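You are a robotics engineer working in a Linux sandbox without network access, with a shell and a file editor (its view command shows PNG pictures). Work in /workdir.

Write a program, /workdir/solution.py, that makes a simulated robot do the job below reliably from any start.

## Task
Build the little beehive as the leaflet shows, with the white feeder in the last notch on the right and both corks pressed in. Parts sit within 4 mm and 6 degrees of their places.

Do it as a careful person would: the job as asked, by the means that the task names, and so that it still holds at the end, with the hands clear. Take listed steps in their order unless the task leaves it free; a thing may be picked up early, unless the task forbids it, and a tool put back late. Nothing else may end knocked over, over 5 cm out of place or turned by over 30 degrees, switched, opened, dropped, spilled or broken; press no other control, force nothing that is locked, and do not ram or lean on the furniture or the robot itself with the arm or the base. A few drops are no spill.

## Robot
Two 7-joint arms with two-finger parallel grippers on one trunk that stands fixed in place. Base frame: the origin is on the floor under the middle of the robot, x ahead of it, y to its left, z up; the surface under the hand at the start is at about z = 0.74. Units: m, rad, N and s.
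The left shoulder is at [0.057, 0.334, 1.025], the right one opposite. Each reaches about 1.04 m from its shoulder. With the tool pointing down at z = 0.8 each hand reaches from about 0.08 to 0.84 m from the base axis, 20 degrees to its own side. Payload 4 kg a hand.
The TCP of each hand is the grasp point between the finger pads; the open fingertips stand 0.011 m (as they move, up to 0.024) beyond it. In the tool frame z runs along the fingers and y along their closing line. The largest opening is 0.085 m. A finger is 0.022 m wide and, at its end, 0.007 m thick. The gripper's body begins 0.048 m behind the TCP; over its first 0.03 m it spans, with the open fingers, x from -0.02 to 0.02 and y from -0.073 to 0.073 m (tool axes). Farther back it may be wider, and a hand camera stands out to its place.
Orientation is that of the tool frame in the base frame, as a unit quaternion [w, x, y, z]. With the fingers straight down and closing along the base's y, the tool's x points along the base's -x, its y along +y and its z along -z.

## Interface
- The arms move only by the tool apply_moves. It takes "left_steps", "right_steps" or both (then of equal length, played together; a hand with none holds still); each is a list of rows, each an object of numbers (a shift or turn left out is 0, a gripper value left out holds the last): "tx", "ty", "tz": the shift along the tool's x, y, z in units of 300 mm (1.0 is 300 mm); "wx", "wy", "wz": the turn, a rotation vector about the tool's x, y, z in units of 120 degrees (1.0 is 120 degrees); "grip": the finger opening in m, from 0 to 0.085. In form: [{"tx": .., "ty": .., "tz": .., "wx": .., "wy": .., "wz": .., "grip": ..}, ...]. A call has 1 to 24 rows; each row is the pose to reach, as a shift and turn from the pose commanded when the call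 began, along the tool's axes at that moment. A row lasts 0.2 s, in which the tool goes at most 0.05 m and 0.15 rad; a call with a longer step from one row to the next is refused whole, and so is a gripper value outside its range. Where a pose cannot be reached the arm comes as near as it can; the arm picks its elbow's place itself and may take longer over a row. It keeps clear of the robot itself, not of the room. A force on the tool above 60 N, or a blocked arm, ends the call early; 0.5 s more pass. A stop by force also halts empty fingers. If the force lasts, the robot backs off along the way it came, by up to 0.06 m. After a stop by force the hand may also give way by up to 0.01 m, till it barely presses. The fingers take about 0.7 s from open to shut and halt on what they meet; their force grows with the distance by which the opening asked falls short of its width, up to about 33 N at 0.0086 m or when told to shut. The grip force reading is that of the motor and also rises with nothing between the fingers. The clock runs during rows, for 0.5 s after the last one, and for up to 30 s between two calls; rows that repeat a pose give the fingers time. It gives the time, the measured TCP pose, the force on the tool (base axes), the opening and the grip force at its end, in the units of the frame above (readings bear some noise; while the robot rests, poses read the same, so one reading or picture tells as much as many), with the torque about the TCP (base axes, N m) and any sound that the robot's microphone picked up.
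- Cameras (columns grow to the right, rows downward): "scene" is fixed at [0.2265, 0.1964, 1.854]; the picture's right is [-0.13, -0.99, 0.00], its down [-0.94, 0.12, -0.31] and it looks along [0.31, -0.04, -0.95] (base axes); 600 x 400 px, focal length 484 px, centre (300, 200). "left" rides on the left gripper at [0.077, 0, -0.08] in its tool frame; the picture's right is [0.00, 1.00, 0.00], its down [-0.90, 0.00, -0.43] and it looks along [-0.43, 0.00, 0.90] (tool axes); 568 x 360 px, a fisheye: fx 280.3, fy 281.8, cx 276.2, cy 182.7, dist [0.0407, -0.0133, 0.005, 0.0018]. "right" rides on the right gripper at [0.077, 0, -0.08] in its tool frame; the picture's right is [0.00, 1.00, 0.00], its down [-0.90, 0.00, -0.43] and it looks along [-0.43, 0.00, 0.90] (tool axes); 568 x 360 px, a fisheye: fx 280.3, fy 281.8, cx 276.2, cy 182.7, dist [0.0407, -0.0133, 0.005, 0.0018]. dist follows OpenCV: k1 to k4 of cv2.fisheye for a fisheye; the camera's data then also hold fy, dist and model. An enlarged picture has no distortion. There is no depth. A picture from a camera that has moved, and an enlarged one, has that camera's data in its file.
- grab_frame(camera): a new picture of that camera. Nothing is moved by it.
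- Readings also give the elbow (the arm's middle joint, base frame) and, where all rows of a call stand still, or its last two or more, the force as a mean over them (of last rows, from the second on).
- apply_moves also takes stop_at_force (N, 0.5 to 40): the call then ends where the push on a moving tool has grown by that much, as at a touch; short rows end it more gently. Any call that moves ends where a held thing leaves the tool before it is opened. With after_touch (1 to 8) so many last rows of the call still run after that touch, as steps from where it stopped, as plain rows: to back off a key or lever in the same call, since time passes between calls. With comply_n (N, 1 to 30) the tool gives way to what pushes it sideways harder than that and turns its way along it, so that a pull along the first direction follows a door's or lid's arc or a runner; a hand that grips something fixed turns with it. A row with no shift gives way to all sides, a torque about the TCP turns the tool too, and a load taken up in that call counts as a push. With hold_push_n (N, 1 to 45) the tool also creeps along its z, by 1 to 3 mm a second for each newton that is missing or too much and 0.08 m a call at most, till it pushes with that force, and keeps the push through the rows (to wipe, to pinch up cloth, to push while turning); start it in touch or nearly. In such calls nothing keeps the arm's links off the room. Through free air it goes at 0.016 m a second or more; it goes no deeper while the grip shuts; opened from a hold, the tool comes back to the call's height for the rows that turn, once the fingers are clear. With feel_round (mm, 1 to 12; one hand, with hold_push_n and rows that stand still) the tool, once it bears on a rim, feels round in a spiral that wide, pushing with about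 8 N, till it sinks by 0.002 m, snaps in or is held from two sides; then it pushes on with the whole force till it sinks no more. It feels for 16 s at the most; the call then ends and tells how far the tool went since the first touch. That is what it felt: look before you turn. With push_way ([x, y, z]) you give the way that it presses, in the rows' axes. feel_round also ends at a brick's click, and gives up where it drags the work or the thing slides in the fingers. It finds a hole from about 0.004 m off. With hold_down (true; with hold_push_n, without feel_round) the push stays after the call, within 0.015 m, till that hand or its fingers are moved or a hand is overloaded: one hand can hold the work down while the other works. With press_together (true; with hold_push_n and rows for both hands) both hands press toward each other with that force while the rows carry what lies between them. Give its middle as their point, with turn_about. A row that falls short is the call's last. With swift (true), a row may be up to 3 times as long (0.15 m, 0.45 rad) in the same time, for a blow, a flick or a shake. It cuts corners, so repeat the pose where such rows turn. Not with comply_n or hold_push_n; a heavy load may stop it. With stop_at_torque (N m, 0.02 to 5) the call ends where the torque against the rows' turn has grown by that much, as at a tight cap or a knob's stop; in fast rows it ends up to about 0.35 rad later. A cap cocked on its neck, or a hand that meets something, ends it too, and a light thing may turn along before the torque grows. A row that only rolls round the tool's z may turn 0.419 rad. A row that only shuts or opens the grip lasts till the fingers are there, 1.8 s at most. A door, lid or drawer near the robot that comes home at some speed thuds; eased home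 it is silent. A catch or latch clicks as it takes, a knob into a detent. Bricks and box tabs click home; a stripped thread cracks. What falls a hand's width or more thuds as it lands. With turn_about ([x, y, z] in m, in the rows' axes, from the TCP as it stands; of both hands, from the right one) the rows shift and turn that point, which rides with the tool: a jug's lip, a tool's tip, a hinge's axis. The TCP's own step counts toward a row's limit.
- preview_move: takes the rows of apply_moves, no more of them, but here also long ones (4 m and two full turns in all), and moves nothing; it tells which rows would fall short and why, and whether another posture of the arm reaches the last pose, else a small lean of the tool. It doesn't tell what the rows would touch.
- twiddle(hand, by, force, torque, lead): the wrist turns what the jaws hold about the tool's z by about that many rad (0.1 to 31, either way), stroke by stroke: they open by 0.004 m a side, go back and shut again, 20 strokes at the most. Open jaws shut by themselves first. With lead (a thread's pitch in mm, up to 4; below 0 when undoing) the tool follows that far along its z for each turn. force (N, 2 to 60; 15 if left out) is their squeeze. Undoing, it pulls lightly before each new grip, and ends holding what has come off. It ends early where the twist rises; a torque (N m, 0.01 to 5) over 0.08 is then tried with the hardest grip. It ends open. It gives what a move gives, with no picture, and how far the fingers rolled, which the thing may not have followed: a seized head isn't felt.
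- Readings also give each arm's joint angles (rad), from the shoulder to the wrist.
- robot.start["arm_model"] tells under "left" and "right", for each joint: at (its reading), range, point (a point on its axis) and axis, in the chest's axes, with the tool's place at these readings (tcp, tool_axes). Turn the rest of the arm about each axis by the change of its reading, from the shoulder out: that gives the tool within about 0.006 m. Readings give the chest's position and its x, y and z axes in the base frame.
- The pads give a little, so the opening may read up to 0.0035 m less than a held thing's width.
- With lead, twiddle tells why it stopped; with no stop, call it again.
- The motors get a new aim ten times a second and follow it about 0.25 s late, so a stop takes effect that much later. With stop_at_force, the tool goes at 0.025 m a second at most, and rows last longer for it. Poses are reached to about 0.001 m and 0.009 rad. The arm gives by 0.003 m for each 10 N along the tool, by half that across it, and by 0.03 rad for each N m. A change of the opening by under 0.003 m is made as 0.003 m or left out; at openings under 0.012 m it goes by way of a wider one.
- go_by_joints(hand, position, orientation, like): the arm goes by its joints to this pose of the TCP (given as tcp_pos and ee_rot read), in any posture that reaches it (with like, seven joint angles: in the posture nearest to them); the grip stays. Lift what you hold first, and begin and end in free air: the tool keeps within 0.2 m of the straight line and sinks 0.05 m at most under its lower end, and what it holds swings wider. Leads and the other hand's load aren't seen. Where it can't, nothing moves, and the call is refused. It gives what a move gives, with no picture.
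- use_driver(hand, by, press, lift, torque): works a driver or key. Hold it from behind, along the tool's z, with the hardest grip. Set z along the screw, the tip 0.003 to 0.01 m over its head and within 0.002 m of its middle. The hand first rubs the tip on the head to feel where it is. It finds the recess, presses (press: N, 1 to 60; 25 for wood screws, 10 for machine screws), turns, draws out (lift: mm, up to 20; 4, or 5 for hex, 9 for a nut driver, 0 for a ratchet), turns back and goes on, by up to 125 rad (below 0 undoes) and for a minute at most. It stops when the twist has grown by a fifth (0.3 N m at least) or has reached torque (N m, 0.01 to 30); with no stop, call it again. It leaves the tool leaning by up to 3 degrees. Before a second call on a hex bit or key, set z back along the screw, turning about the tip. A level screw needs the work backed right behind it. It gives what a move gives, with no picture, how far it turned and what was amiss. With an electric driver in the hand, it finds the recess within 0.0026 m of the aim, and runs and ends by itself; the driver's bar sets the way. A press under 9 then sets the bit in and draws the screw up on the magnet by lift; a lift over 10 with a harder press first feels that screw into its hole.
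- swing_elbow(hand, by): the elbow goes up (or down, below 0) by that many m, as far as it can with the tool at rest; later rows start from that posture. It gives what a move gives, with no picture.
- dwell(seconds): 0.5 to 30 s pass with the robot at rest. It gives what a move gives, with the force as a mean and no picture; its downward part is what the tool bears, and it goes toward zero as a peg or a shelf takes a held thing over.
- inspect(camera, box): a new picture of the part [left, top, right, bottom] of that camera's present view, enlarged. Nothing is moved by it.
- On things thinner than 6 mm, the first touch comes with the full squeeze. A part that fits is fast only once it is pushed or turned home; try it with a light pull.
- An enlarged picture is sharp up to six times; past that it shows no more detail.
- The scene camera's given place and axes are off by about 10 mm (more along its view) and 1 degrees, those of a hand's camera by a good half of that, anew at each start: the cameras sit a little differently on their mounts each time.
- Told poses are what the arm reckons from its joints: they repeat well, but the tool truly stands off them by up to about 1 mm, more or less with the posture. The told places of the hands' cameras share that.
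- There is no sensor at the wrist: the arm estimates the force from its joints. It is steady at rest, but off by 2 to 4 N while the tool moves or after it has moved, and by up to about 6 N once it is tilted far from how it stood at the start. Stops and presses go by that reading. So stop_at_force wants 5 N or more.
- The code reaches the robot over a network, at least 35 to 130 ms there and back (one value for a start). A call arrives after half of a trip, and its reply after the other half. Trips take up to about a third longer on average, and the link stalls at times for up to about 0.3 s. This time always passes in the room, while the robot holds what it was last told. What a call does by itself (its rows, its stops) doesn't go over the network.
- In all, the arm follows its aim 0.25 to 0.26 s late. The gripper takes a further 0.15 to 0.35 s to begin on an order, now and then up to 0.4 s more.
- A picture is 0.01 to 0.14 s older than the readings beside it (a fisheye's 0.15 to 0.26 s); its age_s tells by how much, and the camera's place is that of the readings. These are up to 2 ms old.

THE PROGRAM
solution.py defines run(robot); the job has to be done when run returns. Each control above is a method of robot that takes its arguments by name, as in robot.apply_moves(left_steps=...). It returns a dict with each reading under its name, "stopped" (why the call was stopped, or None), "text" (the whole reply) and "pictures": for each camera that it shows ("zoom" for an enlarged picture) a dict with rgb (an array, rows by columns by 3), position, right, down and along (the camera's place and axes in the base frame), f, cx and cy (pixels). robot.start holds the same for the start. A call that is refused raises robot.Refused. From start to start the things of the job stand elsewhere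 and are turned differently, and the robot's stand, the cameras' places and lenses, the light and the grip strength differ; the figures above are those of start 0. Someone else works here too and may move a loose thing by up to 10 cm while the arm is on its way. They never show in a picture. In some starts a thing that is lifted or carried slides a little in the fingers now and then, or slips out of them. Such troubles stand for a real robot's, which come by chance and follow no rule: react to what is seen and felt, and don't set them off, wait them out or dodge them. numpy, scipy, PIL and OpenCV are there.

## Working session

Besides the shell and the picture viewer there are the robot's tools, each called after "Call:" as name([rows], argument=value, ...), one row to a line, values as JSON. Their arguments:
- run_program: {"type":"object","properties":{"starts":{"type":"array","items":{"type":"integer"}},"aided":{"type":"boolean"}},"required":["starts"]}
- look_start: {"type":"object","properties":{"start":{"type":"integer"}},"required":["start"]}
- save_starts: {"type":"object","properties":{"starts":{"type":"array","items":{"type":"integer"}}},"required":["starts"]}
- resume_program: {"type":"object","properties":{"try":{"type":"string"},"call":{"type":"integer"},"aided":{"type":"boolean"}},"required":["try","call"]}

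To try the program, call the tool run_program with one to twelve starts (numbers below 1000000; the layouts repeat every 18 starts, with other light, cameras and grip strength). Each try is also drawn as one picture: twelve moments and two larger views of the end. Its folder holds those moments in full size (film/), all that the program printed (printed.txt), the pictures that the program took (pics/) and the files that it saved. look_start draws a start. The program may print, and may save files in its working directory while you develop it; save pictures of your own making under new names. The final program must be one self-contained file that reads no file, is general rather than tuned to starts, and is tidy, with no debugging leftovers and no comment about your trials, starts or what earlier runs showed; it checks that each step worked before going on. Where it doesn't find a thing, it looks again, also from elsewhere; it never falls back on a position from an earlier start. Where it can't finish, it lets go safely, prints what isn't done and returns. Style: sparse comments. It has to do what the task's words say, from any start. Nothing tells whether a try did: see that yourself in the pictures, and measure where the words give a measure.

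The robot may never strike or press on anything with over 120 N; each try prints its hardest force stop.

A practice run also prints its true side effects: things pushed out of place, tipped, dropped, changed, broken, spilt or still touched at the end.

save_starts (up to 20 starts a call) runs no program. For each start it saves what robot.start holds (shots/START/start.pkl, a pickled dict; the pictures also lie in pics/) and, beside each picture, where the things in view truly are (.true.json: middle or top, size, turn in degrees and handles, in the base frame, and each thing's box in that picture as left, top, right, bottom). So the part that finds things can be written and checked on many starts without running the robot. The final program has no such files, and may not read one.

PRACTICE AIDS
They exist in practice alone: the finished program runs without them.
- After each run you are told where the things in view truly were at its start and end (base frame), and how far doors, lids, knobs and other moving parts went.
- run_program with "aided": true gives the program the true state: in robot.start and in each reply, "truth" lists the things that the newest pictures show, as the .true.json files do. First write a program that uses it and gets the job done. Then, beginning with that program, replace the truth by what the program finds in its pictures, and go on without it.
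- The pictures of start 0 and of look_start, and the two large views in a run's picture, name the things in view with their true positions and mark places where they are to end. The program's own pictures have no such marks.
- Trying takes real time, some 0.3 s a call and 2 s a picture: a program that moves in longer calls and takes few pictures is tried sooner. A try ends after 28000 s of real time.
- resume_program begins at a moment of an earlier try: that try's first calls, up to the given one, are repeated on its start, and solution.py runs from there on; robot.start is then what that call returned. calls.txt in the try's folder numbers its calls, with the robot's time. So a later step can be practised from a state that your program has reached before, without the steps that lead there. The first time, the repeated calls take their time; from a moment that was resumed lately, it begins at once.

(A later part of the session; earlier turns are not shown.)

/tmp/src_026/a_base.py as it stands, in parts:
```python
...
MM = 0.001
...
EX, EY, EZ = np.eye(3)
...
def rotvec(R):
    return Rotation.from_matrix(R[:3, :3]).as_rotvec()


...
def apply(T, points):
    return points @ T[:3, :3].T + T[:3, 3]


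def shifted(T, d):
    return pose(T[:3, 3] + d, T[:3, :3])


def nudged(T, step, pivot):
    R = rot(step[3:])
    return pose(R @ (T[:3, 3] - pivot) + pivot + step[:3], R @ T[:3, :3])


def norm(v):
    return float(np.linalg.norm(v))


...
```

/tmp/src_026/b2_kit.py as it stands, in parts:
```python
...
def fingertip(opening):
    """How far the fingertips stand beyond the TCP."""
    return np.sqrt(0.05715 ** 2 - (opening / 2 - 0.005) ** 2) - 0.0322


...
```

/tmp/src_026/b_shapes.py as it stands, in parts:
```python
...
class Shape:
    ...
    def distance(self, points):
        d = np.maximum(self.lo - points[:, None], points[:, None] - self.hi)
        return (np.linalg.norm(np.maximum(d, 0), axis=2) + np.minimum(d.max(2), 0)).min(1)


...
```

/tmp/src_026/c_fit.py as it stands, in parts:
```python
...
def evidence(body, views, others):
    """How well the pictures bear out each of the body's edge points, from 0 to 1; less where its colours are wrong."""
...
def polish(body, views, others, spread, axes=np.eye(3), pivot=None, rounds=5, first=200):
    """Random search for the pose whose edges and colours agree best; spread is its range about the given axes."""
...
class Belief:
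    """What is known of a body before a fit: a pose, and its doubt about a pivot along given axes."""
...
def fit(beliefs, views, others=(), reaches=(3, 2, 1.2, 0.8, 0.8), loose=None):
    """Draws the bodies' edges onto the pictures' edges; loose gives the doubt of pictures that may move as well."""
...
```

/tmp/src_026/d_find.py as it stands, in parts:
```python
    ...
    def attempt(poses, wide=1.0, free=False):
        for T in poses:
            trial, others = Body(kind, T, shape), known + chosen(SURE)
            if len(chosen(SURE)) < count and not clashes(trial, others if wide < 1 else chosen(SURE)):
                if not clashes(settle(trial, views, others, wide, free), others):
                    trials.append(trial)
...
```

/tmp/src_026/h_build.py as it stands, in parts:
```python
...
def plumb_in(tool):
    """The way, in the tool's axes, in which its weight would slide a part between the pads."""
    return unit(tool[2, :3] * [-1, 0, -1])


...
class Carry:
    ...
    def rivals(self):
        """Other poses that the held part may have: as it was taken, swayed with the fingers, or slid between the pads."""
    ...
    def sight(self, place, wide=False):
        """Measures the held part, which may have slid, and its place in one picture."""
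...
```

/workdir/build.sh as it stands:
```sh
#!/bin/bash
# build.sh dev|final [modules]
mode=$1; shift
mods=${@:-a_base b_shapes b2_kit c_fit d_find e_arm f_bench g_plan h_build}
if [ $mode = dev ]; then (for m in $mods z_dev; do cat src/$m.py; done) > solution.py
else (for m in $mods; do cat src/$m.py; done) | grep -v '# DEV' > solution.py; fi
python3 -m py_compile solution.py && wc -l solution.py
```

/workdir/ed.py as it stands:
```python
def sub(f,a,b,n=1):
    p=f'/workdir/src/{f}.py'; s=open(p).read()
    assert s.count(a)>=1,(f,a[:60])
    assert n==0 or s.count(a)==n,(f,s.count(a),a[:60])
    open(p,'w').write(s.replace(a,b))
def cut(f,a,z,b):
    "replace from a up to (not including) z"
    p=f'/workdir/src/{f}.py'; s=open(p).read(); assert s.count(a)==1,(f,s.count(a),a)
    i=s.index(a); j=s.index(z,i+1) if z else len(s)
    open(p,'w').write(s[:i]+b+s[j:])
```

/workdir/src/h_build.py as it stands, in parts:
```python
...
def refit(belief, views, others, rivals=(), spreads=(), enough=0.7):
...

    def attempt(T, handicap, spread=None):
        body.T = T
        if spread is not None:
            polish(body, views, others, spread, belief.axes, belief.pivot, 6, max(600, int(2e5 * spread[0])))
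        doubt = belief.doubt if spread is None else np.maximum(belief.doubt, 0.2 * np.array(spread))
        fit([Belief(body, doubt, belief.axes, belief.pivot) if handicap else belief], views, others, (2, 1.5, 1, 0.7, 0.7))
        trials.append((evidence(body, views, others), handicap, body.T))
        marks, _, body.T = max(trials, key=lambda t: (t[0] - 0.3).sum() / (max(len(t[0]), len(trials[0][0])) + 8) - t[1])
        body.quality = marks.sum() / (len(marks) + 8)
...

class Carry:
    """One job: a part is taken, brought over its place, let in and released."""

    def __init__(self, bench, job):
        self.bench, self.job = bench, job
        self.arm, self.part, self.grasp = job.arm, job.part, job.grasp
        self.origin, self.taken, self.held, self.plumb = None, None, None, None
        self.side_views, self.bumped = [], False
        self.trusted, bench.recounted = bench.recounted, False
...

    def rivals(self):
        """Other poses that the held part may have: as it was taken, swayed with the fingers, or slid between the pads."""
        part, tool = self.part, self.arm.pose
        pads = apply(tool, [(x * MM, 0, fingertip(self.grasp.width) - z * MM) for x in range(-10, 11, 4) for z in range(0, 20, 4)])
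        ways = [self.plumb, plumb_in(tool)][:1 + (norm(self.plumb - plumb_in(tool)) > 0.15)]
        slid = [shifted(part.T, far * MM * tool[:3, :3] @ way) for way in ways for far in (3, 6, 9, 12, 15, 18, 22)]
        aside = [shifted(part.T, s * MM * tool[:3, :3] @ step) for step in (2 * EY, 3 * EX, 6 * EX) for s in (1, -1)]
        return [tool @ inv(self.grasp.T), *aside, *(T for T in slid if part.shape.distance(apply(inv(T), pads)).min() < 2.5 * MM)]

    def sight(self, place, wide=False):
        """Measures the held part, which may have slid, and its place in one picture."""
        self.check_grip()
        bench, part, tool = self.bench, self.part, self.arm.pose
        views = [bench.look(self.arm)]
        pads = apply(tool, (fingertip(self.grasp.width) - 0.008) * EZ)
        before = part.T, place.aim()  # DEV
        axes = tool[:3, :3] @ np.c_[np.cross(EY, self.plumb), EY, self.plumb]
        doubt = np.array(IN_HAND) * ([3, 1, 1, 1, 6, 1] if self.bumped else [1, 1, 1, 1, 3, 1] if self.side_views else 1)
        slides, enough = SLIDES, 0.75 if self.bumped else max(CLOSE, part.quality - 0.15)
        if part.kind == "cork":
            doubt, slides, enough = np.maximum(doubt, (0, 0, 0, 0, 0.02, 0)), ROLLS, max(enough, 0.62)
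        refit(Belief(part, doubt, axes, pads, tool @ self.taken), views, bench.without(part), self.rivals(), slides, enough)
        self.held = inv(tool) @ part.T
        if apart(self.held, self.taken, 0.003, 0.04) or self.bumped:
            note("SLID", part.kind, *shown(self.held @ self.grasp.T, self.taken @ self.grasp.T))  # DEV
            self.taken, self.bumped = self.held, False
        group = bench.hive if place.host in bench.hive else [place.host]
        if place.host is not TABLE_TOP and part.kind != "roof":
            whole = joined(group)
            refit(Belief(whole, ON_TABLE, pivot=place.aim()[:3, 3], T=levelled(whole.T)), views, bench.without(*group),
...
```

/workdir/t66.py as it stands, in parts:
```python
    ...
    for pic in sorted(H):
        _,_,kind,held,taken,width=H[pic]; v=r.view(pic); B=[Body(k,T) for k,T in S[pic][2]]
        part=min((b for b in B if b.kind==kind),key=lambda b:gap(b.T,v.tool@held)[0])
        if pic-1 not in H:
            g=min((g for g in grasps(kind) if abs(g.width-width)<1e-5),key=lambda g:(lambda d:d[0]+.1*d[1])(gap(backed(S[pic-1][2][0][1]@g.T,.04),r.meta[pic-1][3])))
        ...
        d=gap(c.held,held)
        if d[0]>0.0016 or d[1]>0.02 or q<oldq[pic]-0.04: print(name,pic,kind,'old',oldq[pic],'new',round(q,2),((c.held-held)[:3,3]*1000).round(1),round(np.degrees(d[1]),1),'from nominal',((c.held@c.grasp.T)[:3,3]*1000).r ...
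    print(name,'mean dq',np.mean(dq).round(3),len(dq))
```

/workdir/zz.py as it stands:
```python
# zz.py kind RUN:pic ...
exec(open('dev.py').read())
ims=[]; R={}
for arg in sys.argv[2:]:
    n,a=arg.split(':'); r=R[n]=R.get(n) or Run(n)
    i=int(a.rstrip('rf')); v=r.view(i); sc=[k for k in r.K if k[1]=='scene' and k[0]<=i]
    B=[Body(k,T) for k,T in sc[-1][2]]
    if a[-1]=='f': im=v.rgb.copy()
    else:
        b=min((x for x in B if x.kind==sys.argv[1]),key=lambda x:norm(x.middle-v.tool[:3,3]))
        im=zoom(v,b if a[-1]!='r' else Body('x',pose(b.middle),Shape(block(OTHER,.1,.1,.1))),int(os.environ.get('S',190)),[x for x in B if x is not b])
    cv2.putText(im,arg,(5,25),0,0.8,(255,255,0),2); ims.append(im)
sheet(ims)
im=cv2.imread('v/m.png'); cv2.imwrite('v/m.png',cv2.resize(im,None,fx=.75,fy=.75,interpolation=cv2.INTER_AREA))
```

```bash
cd /workdir; (timeout 300 python3 -u t72.py 026_start263:141 026_start260:152 025_start250:146 > /tmp/a.txt 2>&1 &); grep -E -B1 'SLID (cork|roof)' runs/026_start257/log.txt runs/026_start253/log.txt | grep pic; timeout 300 python3 -u t72.py 026_start261:26 026_start261:29 026_start257:285; cat /tmp/a.txt
```

```text
runs/026_start257/log.txt-   #963 pic 284
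runs/026_start257/log.txt-   #971 pic 287
runs/026_start257/log.txt-   #979 pic 290
runs/026_start253/log.txt-   #702 pic 213
runs/026_start253/log.txt-   #704 pic 214
026_start261:26 tilt 40 used [-0.2 -0.3  1.4] -0.2 [((0.91, 1.0, 1.0, -1), 1), ((0.91, -0.0, 2.0, 0), 1), ((0.91, -0.0, 1.0, 0), 1), ((0.91, -0.0, 1.0, -1), 1), ((0.9, 1.0, 0.0, -2), 1)]
026_start261:29 tilt 40 used [-0.3 -0.2  1.3] -0.2 [((0.9, -1.0, 2.0, 1), 2), ((0.89, -0.0, 2.0, 0), 1), ((0.89, -0.0, 1.0, 0), 1), ((0.89, -1.0, 2.0, 1), 1), ((0.89, -1.0, 2.0, 0), 1)]
026_start257:285 tilt 15 used [ 1.6 -1.  -2.4] 1.2 [((0.7, 1.0, -2.0, 1), 1), ((0.66, 1.0, -2.0, 2), 1), ((0.64, 2.0, -3.0, 1), 1), ((0.63, 2.0, -3.0, 2), 1), ((0.59, 3.0, -5.0, 0), 1)]
026_start263:141 tilt 20 used [ 6.  -0.8  0. ] 0.5 [((0.88, 1.0, 1.0, 5), 1), ((0.87, 1.0, 1.0, 6), 1), ((0.87, 1.0, 1.0, 5), 1), ((0.87, -0.0, 2.0, 7), 1), ((0.86, 2.0, 0.0, 5), 1)]
026_start260:152 tilt 10 used [3.1 0.1 0.4] 0.7 [((0.85, -1.0, 2.0, 5), 1), ((0.84, -1.0, 1.0, 4), 1), ((0.83, -2.0, 3.0, 5), 1), ((0.82, -2.0, 3.0, 5), 1), ((0.81, 1.0, -0.0, 3), 1)]
```

```bash
cd /workdir; cat > e9.py <<'EOF'
from ed import *
cut('h_build','''    def rivals(self):''','''    def sight(self''','''    def rivals(self, pivot):
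        """Other poses that the held part may have: as it was taken, a little aside, or swung or slid between the pads."""
        part, tool = self.part, self.arm.pose
        pads = apply(tool, [(x * MM, 0, fingertip(self.grasp.width) - z * MM) for x in range(-10, 11, 4) for z in range(0, 20, 4)])
        ways = [self.plumb, plumb_in(tool)][:1 + (norm(self.plumb - plumb_in(tool)) > 0.15)]
        aside = [shifted(part.T, s * MM * tool[:3, :3] @ step) for step in (2 * EY, 4 * EX) for s in (1, -1)]
        swung = [nudged(part.T, np.r_[0, 0, 0, s * angle * tool[:3, 1]], pivot) for angle in (0.06, 0.13, 0.21) for s in (1, -1)]
        slid = [shifted(part.T, far * MM * tool[:3, :3] @ way) for way in ways for far in (3, 6, 9, 12, 15, 18, 22)]
        slid = [T for T in slid if part.shape.distance(apply(inv(T), pads)).min() < 2.5 * MM]
        return [tool @ inv(self.grasp.T), *aside, *swung, *slid]

''')
sub('h_build','self.rivals(), slides','self.rivals(pads), slides')
cut('h_build','''    def attempt(T, handicap, spread=None):''','''class Carry''','''    def attempt(T, handicap, doubt=0, spread=None):
        body.T = T
        if spread is not None:
            polish(body, views, others, spread, belief.axes, belief.pivot, 6, max(600, int(2e5 * spread[0])))
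        loose = Belief(body, np.maximum(belief.doubt, doubt), belief.axes, belief.pivot)
        fit([loose if handicap else belief], views, others, (2, 1.5, 1, 0.7, 0.7))
        trials.append((evidence(body, views, others), handicap, body.T))
        marks, handicap, body.T = max(trials, key=lambda t: (t[0] - 0.3).sum() / (max(len(t[0]), len(trials[0][0])) + 8) - t[1])
        body.quality = marks.sum() / (len(marks) + 8)
        return body.quality >= (max(enough, 0.7) if handicap else enough)
    done = attempt(start, 0)
    for rival in rivals if body.quality < 0.85 else ():
        done = attempt(rival, 0.1, (0, 0, 0, 0, 0.02, 0))
    for spread in map(np.array, spreads):
        done = done or attempt(start, 0 if spread[0] < MM else 0.14 if rivals else 0.05, 0.2 * spread, spread)


''')
EOF
python3 e9.py; ./build.sh dev
python3 - <<'EOF'
s=open('/workdir/t66.py').read()
s=s.replace("        _,_,kind,held,taken,width=H[pic]; v=","        _,_,kind,held,taken,width=H[pic]\n        if os.environ.get('K',kind)!=kind: continue\n        v=").replace("if pic-1 not in H:","if pic-1 not in H and pic-1 in S:")
s=s.replace("round(np.degrees(d[1]),1),'from nominal',((c.held@c.grasp.T)[:3,3]*1000).round(1))","round(np.degrees(d[1]),1),'from nominal',((apply(c.held@c.grasp.T,(fingertip(width)-.008)*EZ)-(fingertip(width)-.008)*EZ)*1000).round(1),round(np.degrees(rotvec(c.held@c.grasp.T)[1]),1)) if pic-1 not in H or pic+1 not in H or abs(dq[-1]-dq[-2])>.1 else None")
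open('/workdir/t66.py','w').write(s)
EOF
(K=gate timeout 550 python3 -u t66.py $(ls runs | grep ^025_) > /tmp/a.txt 2>&1 &) ; K=gate timeout 550 python3 -u t66.py $(ls runs | grep ^026_) | grep -v 'dq -*0.0 \|dq -*0.00'; grep -v 'dq -*0.0 \|dq -*0.00' /tmp/a.txt
```

```text
2332 solution.py
026_start257 148 gate old 0.5 new 0.88 [ 4.2  0.  -9.3] 11.6 from nominal [ 0.5 -0.3  0.6] 11.8
026_start257 157 gate old 0.58 new 0.87 [ 4.  -0.1 -7.5] 10.8 from nominal [ 0.4 -0.3  0.8] 11.8
026_start257 mean dq 0.096 34
026_start260 152 gate old 0.72 new 0.83 [0.4 0.  0.2] 3.2 from nominal [0.1 0.1 0.4] 3.9
026_start260 161 gate old 0.63 new 0.72 [0.3 0.1 0.2] 3.1 from nominal [0.  0.5 0.5] 4.0
026_start260 mean dq 0.046 19
026_start263 141 gate old 0.76 new 0.84 [ 0.7 -0.  -0.5] 6.0 from nominal [ 0.3 -0.9  0.3] 6.6
026_start263 149 gate old 0.62 new 0.78 [ 0.5 -0.1 -0.2] 5.7 from nominal [ 0.9 -0.9  0.8] 6.6
026_start263 mean dq 0.048 20
025_start245 139 gate old 0.79 new 0.83 [ 1.2  0.  -2.4] 3.6 from nominal [ 0.9 -1.1  0.8] 4.3
025_start245 146 gate old 0.69 new 0.78 [ 0.7  0.  -0.9] 2.2 from nominal [ 1.4 -0.8  1.7] 3.2
025_start245 mean dq 0.03 22
```

```bash
cd /workdir; (K=cork timeout 570 python3 -u t66.py $(ls runs | grep -E '^02[56]_') > /tmp/a.txt 2>&1 &) ; timeout 100 python3 -u t72.py 025_start250:146 025_start250:149; K=roof timeout 400 python3 -u t66.py $(ls runs | grep ^026_) | grep -v 'dq -*0.0 \|dq -*0.00'; grep -v 'dq -*0.0 \|dq -*0.00' /tmp/a.txt
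```

```text
025_start250:146 tilt 10 used [ 0.2  0.5 -0.7] 0.2 [((0.71, -5.0, 4.0, 0), 1), ((0.7, -2.0, 2.0, 0), 1), ((0.62, 1.0, -0.0, -10), 1), ((0.61, 3.0, -2.0, -12), 1), ((0.6, 1.0, 3.0, -4), 1)]
025_start250:149 tilt 10 used [ 0.  -0.6 -0.3] -0.2 [((0.75, -5.0, 5.0, 1), 1), ((0.7, -6.0, 6.0, 1), 1), ((0.69, -4.0, 3.0, 1), 1), ((0.68, -2.0, 2.0, -5), 1), ((0.68, -2.0, 1.0, 0), 1)]
numpy/_core/fromnumeric.py:3860: RuntimeWarning: Mean of empty slice.
  return _methods._mean(a, axis=axis, dtype=dtype,
numpy/_core/_methods.py:144: RuntimeWarning: invalid value encountered in scalar divide
  ret = ret.dtype.type(ret / rcount)
025_start245 mean dq nan 0
025_start248 mean dq nan 0
025_start251 232 cork old 0.65 new 0.75 [-0.7  0.1  2. ] 0.4 from nominal [-1.  -0.2  3.4] 0.5
025_start251 mean dq 0.011 11
026_start257 284 cork old 0.63 new 0.49 [-1.9  0.4  2.3] 1.2 from nominal [ 0.2 -1.   0.2] 0.1
```

```bash
cd /workdir; python3 - <<'EOF'
from ed import *
sub('h_build','(2 * EY, 4 * EX)','(2 * EY, 3 * EX, 6 * EX)')
EOF
awk '/ pic 281$/,/ pic 296$/' runs/026_start257/log.txt | cut -c1-130 | grep -v host | head -60; S=220 timeout 100 python3 zz.py cork 026_start257:282 026_start257:283 026_start257:284 026_start257:286 026_start257:286r 026_start257:292
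```

```text
   #944 pic 281
SITS cork 0.6 0.76 1639.0 [-0.1  0.2  0.5] [-0. -0.  0.]
JOB cork [0.361 0.038 0.751] to roof right 2.2 0.03 [15. 15.]
   #945 1648s/2469 l jgo [ 465.7  469.3 1060.6] F [-2.2  0.9  0.6] o 0.0853 q [-0.23  0.22  0.05  1.57  0.09  1.25 -0.8 ]
   #946 1651s/2471 l jgo [ 159.5  625.6 1095.6] F [-0.7  0.5  2.4] o 0.0853 q [-1.08 -0.01  0.17  1.71  0.    1.44 -0.82]
   #947 1654s/2473 r jgo [ 378.7 -519.9 1048.7] F [ 0.8  1.3 -0.7] o 0.0848 q [-0.39  0.16  0.07  1.68  0.1   1.31  1.18]
   #948 1656s/2475 r jgo [ 476.8 -247.9  995.1] F [2.2 0.8 1.2] o 0.0848 q [ 0.34  0.34 -0.    1.64  0.22  1.2   1.25]
   #949 1659s/2477 r jgo [336.5  53.2 933. ] F [ 1.4  0.2 -1.4] o 0.0848 q [ 1.1   0.5  -0.02  1.61  0.32  1.07  1.34]
   #950 1660s/2478 r move [336.4  52.7 863.5] F [ 0.1  1.4 -0.1] o 0.0848
   #951 pic 282
spot cork 0.81 [ 3.8 -1.3  0.4] [-0.  0. -0.]
   #952 1662s/2480 r grip 0.054 [336.2  52.6 863.7] F [ 0.2  1.3 -0.1] o 0.0541
   #953 1665s/2482 r move stop_at_f=7.0 [351.4  44.2 815.6] F [ 2.5  1.8 -0.4] o 0.0541
   #954 pic 283
spot cork 0.72 [0.1 0.2 0.2] [-0. -0. -0.]
   #955 1666s/2485 r move stop_at_f=7.0 [354.1  44.3 810.6] F [1.6 1.  1. ] o 0.0541
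   #956 1668s/2486 r move stop_at_f=7.0 [358.   41.2 788.6] F [ 1.9  0.6 -0.1] o 0.0541
   #957 1670s/2487 r move stop_at_f=7.0 [360.9  39.3 777.3] F [ 1.6  0.8 -1.1] o 0.0541
   #958 1672s/2488 r grip 0.000 [360.4  39.7 778.2] F [ 2.1  1.5 -0.2] o 0.0296
   #959 1673s/2490 r move stop_at_f=12 [360.4  39.4 806.2] F [ 2.2  1.  -1.2] o 0.0296
   #960 1675s/2492 r move [360.3  38.9 966.8] F [ 1.6  2.1 -1. ] o 0.0296
   #961 1678s/2495 r jgo [ 593.6 -120.2 1032.9] F [3.2 1.7 0.4] o 0.0296 q [ 0.48  0.54 -0.03  1.21  0.25  1.26  2.08]
   #962 1679s/2496 r move [ 594.5 -120.9  963.6] F [1.6 0.8 0. ] o 0.0296
   #963 pic 284
SLID cork [ 1.5 -1.5 -2.8] [ 0.   1.2 -0. ]
   held 0.63 [-3.4  0.1  2.2] [0.6 1.1 0. ] off [-2.8  0.2 40.2] [0.6 0.9 0.1]
   #964 1681s/2500 r move stop_at_f=7.0 [ 597.  -120.9  940.3] F [2.2 1.4 0.3] o 0.0296
   #965 pic 285
   held 0.71 [0.3 0.4 0.3] [-0.1 -0.1 -0. ] off [ 0.1 -0.1 16.9] [-0.   0.1  0.1]
   #966 1683s/2503 r move stop_at_f=7.0 [ 596.7 -121.3  934.7] F [ 1.2  1.7 -0.2] o 0.0296
   #967 pic 286
   held 0.75 [ 0.2  0.3 -0.2] [-0. -0. -0.] off [ 0.1 -0.4 11.1] [-0.   0.1  0.1]
   #968 1685s/2509 r move stop_at_f=7.0 [ 597.  -120.9  934.2] F [1.8 1.6 0.1] o 0.0296 STOP stopped in row 5 (right hand): the fo
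   down 10.555078873053292
   #969 1687s/2514 r move stop_at_f=12.0 [ 596.7 -120.4  934.3] F [2.5 0.9 1.6] o 0.0296 STOP stopped in row 7 (right hand): the f
   down 10.671307860619871
RETRY cork 0.010671307860619872
   #970 1689s/2516 r move stop_at_f=15 [ 597.3 -120.8  961.4] F [ 1.5  0.  -1.9] o 0.0296
   #971 pic 287
SLID cork [0.  0.5 0.1] [ 0.  -0.1 -0. ]
   held 0.71 [-0.2 -0.2 -0.3] [0.1 0.1 0. ] off [ 0.5  0.3 37.9] [0.2 0.  0. ]
   #972 1691s/2520 r move stop_at_f=7.0 [ 596.7 -121.7  940.3] F [1.8 0.7 0.5] o 0.0296
   #973 pic 288
   held 0.7 [0.1 0.2 0. ] [-0.  0. -0.] off [ 0.1 -0.9 16.5] [0.1 0.1 0.1]
   #974 1693s/2523 r move stop_at_f=7.0 [ 596.7 -121.   934. ] F [1.5 0.8 0.2] o 0.0296
   #975 pic 289
   held 0.78 [ 0.  -0.1  0.3] [-0.1 -0.1  0. ] off [-0.1 -0.3 10.5] [-0.2  0.   0.1]
   #976 1695s/2529 r move stop_at_f=7.0 [ 596.9 -121.1  934.1] F [1.6 0.2 0.2] o 0.0296 STOP stopped in row 5 (right hand): the fo
   down 10.611059356839814
   #977 1697s/2533 r move stop_at_f=12.0 [ 597.1 -121.2  934.1] F [1.7 1.  0.6] o 0.0296 STOP stopped in row 8 (right hand): the f
   down 10.599574299011593
RETRY cork 0.010599574299011594
   #978 1699s/2535 r move stop_at_f=15 [ 597.4 -120.5  961.8] F [ 1.6  1.6 -0.6] o 0.0296
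   #979 pic 290
SLID cork [ 0.4 -0.1  0.3] [ 0.  -0.1 -0. ]
   held 0.73 [-0.4 -0.  -0.7] [0. 0. 0.] off [ 0.4  0.6 38. ] [ 0.   0.1 -0.2]
   #980 1701s/2538 r move stop_at_f=7.0 [ 595.1 -121.   940.2] F [ 2.   0.8 -1.1] o 0.0296
   #981 pic 291
   held 0.72 [0.2 0.1 0.6] [-0. -0.  0.] off [-1.8 -0.1 16.6] [ 0.   0.1 -0.3]
   #982 1703s/2541 r move stop_at_f=7.0 [ 595.4 -120.9  934.2] F [ 2.6  1.7 -1. ] o 0.0296
```

View /workdir/v/m.png

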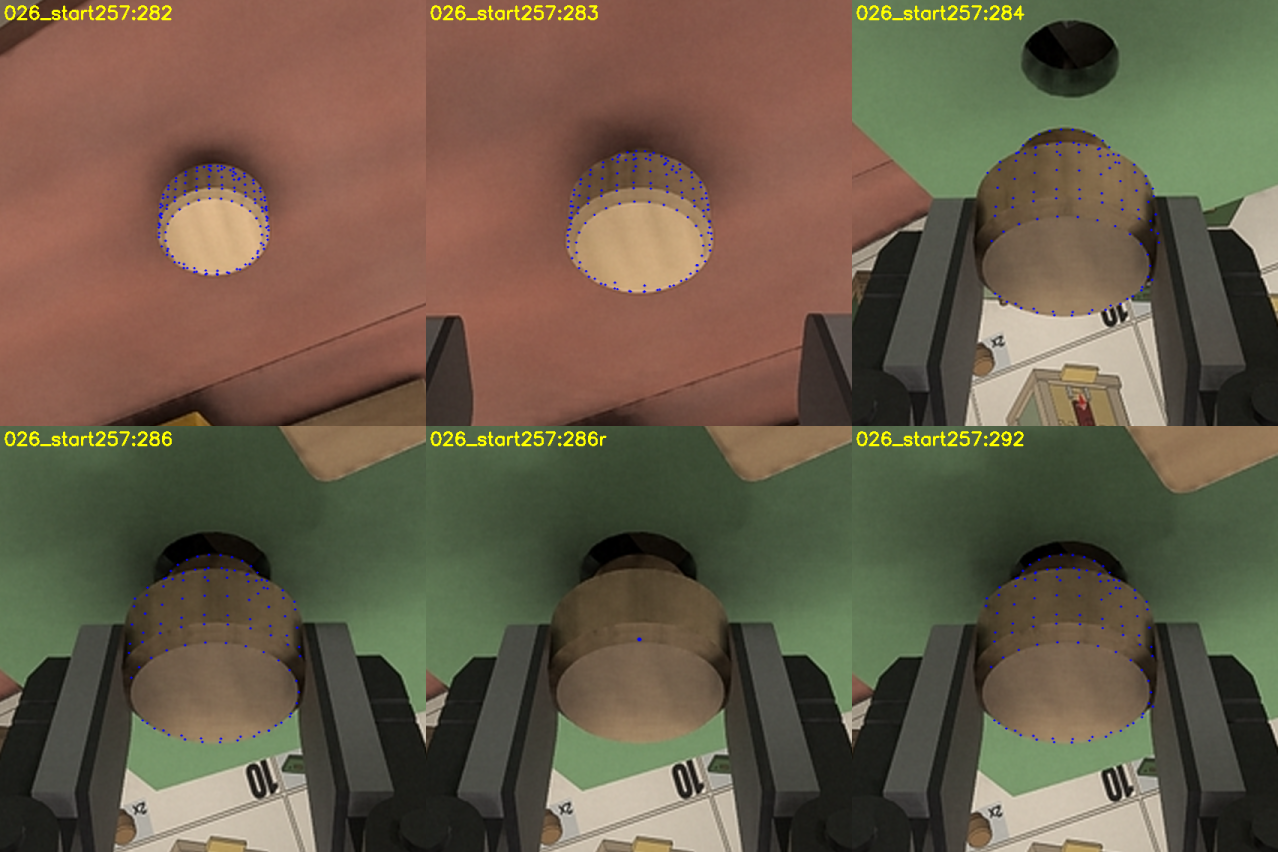

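```bash
cd /workdir; python3 - <<'EOF'
from ed import *
sub('h_build','''        aside = [shifted(part.T, s * MM * tool[:3, :3] @ step) for step in (2 * EY, 3 * EX, 6 * EX) for s in (1, -1)]
''','''        steps = [2 * EY] + [3 * EX, 6 * EX] * (part.kind != "cork")
        aside = [shifted(part.T, s * MM * tool[:3, :3] @ step) for step in steps for s in (1, -1)]
''')
EOF
awk '/ pic 213$/,/ pic 223$/' runs/026_start261/log.txt | cut -c1-130 | grep -v host | head -40; S=260 timeout 100 python3 zz.py cork 026_start261:214 026_start261:215 026_start261:215r
```

```text
   #665 pic 213
SITS roof 1.5 0.89 1118.9 [-0.   0.2 -1.5] [-0.  -0.   0.3]
JOB cork [ 0.298 -0.062  0.752] to roof left 2.2 0.03 [15. 15.]
   #666 1134s/1691 r jgo [ 520.2 -452.  1084.9] F [-0.2 -0.3  0.9] o 0.0853 q [-0.26  0.39 -0.01  1.24  0.01  1.51  0.82]
   #667 1137s/1694 r jgo [ 159.4 -625.8 1095.4] F [-0.5 -0.5  1. ] o 0.0853 q [-1.09 -0.    0.17  1.7  -0.    1.44  0.83]
   #668 1141s/1698 l jgo [ 446.   374.6 1042.2] F [ 1.3 -0.1  0.6] o 0.0853 q [-0.19  0.23  0.02  1.62 -0.13  1.33  0.7 ]
   #669 1146s/1702 l jgo [321.6 -48.4 974.9] F [ 0.6 -0.7  0.8] o 0.0853 q [ 0.79  0.46 -0.    1.53 -0.27  1.23  1.92]
   #670 1147s/1703 l move [321.7 -47.8 864.9] F [ 0.8 -2.5 -0.8] o 0.0853
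   #671 pic 214
spot cork 0.72 [-0.2  0.7  0.2] [-0.  0. -0.]
   #672 1148s/1707 l grip 0.054 [321.6 -47.7 864.7] F [ 0.8 -2.2 -0.5] o 0.054
   #673 1151s/1709 l move stop_at_f=7.0 [310.4 -53.7 817. ] F [ 0.6 -1.2 -0.6] o 0.054
   #674 pic 215
spot cork 0.79 [ 0.2 -0.1  0.1] [-0.  0.  0.]
   #675 1152s/1713 l move stop_at_f=7.0 [308.9 -54.4 810.3] F [-0.3 -1.3 -0.5] o 0.054
   #676 1154s/1715 l move stop_at_f=7.0 [304.8 -57.1 789.4] F [ 1.4 -1.1 -0.1] o 0.054
   #677 1156s/1717 l move stop_at_f=7.0 [301.7 -58.7 778.1] F [ 1.5 -1.6 -0.5] o 0.054
   #678 1158s/1718 l grip 0.000 [301.9 -59.  777.8] F [ 1.4 -1.7 -0.3] o 0.0
TROUBLE the fingers did not close on the cork
   #679 1159s/1719 l grip 0.054 [301.9 -59.1 777.9] F [ 1.4 -1.7 -0.3] o 0.0545
   #680 1161s/1721 l move stop_at_f=10 [308.8 -54.7 806.6] F [-0.8 -1.9 -1. ] o 0.0545
   #681 1162s/1722 l move [322.3 -47.1 864.2] F [ 1.  -1.1 -0.7] o 0.0545
   #682 1164s/1723 l grip 0.085 [322.3 -47.1 864.1] F [ 1.1 -1.1 -0.6] o 0.0853
   #683 1165s/1725 l move [323.  -47.2 974.4] F [-0.2 -0.9 -0.2] o 0.0853
   #684 1168s/1727 l jgo [ 461.2  230.4 1020.5] F [-0.2 -1.6 -1.2] o 0.0853 q [ 0.12  0.3   0.01  1.6  -0.19  1.29  1.83]
   #685 1170s/1729 l jgo [ 380.8  500.8 1061.3] F [ 1.2 -1.7 -0.6] o 0.0853 q [-0.55  0.15  0.02  1.65 -0.09  1.37  1.72]
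   #686 1173s/1732 l jgo [ 159.5  625.  1095.2] F [-0.4 -1.1 -0.1] o 0.0853 q [-1.   -0.01  0.25  1.71  0.    1.44  1.6 ]
   #687 1176s/1734 r jgo [ 322.5 -442.3 1101.4] F [-0.6 -2.2  1.9] o 0.0853 q [-0.3  -0.15  0.11  1.82 -0.    1.35  0.55]
   #688 1178s/1737 r jgo [ 294.6 -218.7 1102.8] F [-1.2 -0.5  1.4] o 0.0853 q [ 0.47 -0.3   0.04  1.95 -0.01  1.26  0.29]
   #689 1181s/1739 r jgo [ 125.3 -104.6 1098.5] F [-1.1 -0.2  1.1] o 0.0853 q [ 1.26 -0.46 -0.01  2.07 -0.01  1.18  0.02]
   #690 pic 216
   #691 1183s/1744 r jgo [ 248.2   38.7 1097.8] F [-2.2 -0.8  1.8] o 0.0853 q [ 1.1  -0.    0.01  1.76 -0.01  1.04  0.01]
   #692 pic 217
   #693 1185s/1748 r jgo [ 363.9  -71.2 1098.6] F [-1.6  0.3  1. ] o 0.0853 q [ 0.89 -0.04  0.18  1.79  0.01  1.05 -0.  ]
   #694 pic 218
   #695 1187s/1752 r move [ 249.5  -96.2 1098.4] F [-0.4  0.8  1.6] o 0.0853
   #696 pic 219
search cork [0.89]
recount []
JOB cork [0.434 0.273 0.752] to roof left 2.2 0.03 [15. 15.]
```

View /workdir/v/m.png

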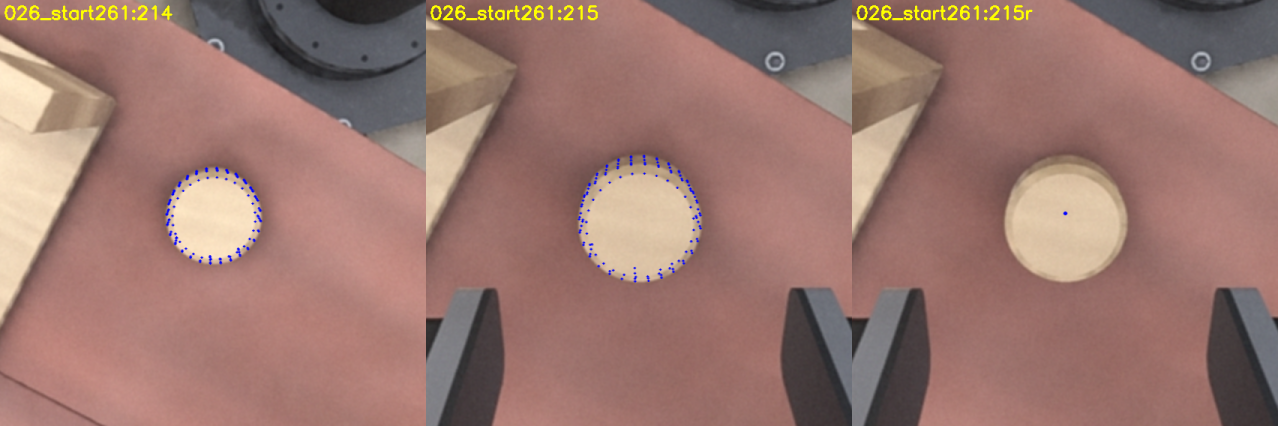

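```bash
cd /workdir; grep 'JOB cork' runs/026_start261/log.txt; ./build.sh dev; (timeout 560 python3 -u t66.py 026_start259 026_start260 026_start263 > /tmp/a.txt 2>&1 &) ; timeout 560 python3 -u t66.py 026_start255 026_start256 026_start257; sleep 5; cat /tmp/a.txt
```

```text
JOB cork [ 0.298 -0.062  0.752] to roof left 2.2 0.03 [15. 15.]
JOB cork [0.434 0.273 0.752] to roof left 2.2 0.03 [15. 15.]
JOB cork [ 0.374 -0.033  0.751] to roof left 2.2 0.03 [15. 15.]
2333 solution.py
026_start255 45 post old 0.71 new 0.57 [ 0.6 -0.4 -1.1] 0.2 from nominal [-0.7 -0.4  0.4] -0.0
026_start255 mean dq -0.002 137
026_start256 47 post old 0.87 new 0.77 [ 0.5 -0.  -1.2] 0.1 from nominal [ 0.3 -1.4  0. ] 0.1
026_start256 mean dq -0.001 129
026_start257 64 post old 0.76 new 0.87 [-0.7  0.2  6.1] 3.1 from nominal [ 0.4 -1.   1.4] 3.8
026_start257 148 gate old 0.5 new 0.88 [ 4.2  0.  -9.3] 11.6 from nominal [ 0.5 -0.3  0.6] 11.8
026_start257 157 gate old 0.58 new 0.87 [ 4.  -0.1 -7.5] 10.8 from nominal [ 0.4 -0.3  0.8] 11.8
026_start257 284 cork old 0.63 new 0.49 [-1.9  0.4  2.3] 1.2 from nominal [ 0.2 -1.   0.2] 0.1
026_start257 296 cork old 0.78 new 0.74 [-2.2  0.2  2.4] 1.3 from nominal [ 0.2 -0.5  0.2] -0.1
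026_start257 mean dq 0.016 172
026_start259 200 feeder old 0.75 new 0.74 [ 2.5 -0.1 -1.5] 0.8 from nominal [ 3.  -0.1  3.8] -1.0
026_start259 mean dq 0.002 147
026_start260 106 side old 0.77 new 0.8 [-1.5 -0.   0.7] 0.8 from nominal [-1.9 -0.9  6.8] -0.0
026_start260 152 gate old 0.72 new 0.83 [0.4 0.  0.2] 3.2 from nominal [0.1 0.1 0.4] 3.9
026_start260 161 gate old 0.63 new 0.72 [0.3 0.1 0.2] 3.1 from nominal [0.  0.5 0.5] 4.0
026_start260 mean dq 0.006 155
026_start263 57 post old 0.66 new 0.78 [0.7 0.1 1.8] 0.8 from nominal [-0.3  0.1  3. ] 0.7
026_start263 60 post old 0.61 new 0.67 [0.5 0.1 1.6] 0.9 from nominal [-0.6 -0.1  2.5] 0.8
026_start263 141 gate old 0.76 new 0.84 [ 0.7 -0.  -0.5] 6.0 from nominal [ 0.3 -0.9  0.3] 6.6
026_start263 149 gate old 0.62 new 0.78 [ 0.5 -0.1 -0.2] 5.7 from nominal [ 0.9 -0.9  0.8] 6.6
026_start263 181 frame old 0.82 new 0.76 [ 0.7 -0.  -0.6] 0.4 from nominal [-0.1  0.3  8.7] 0.6
```

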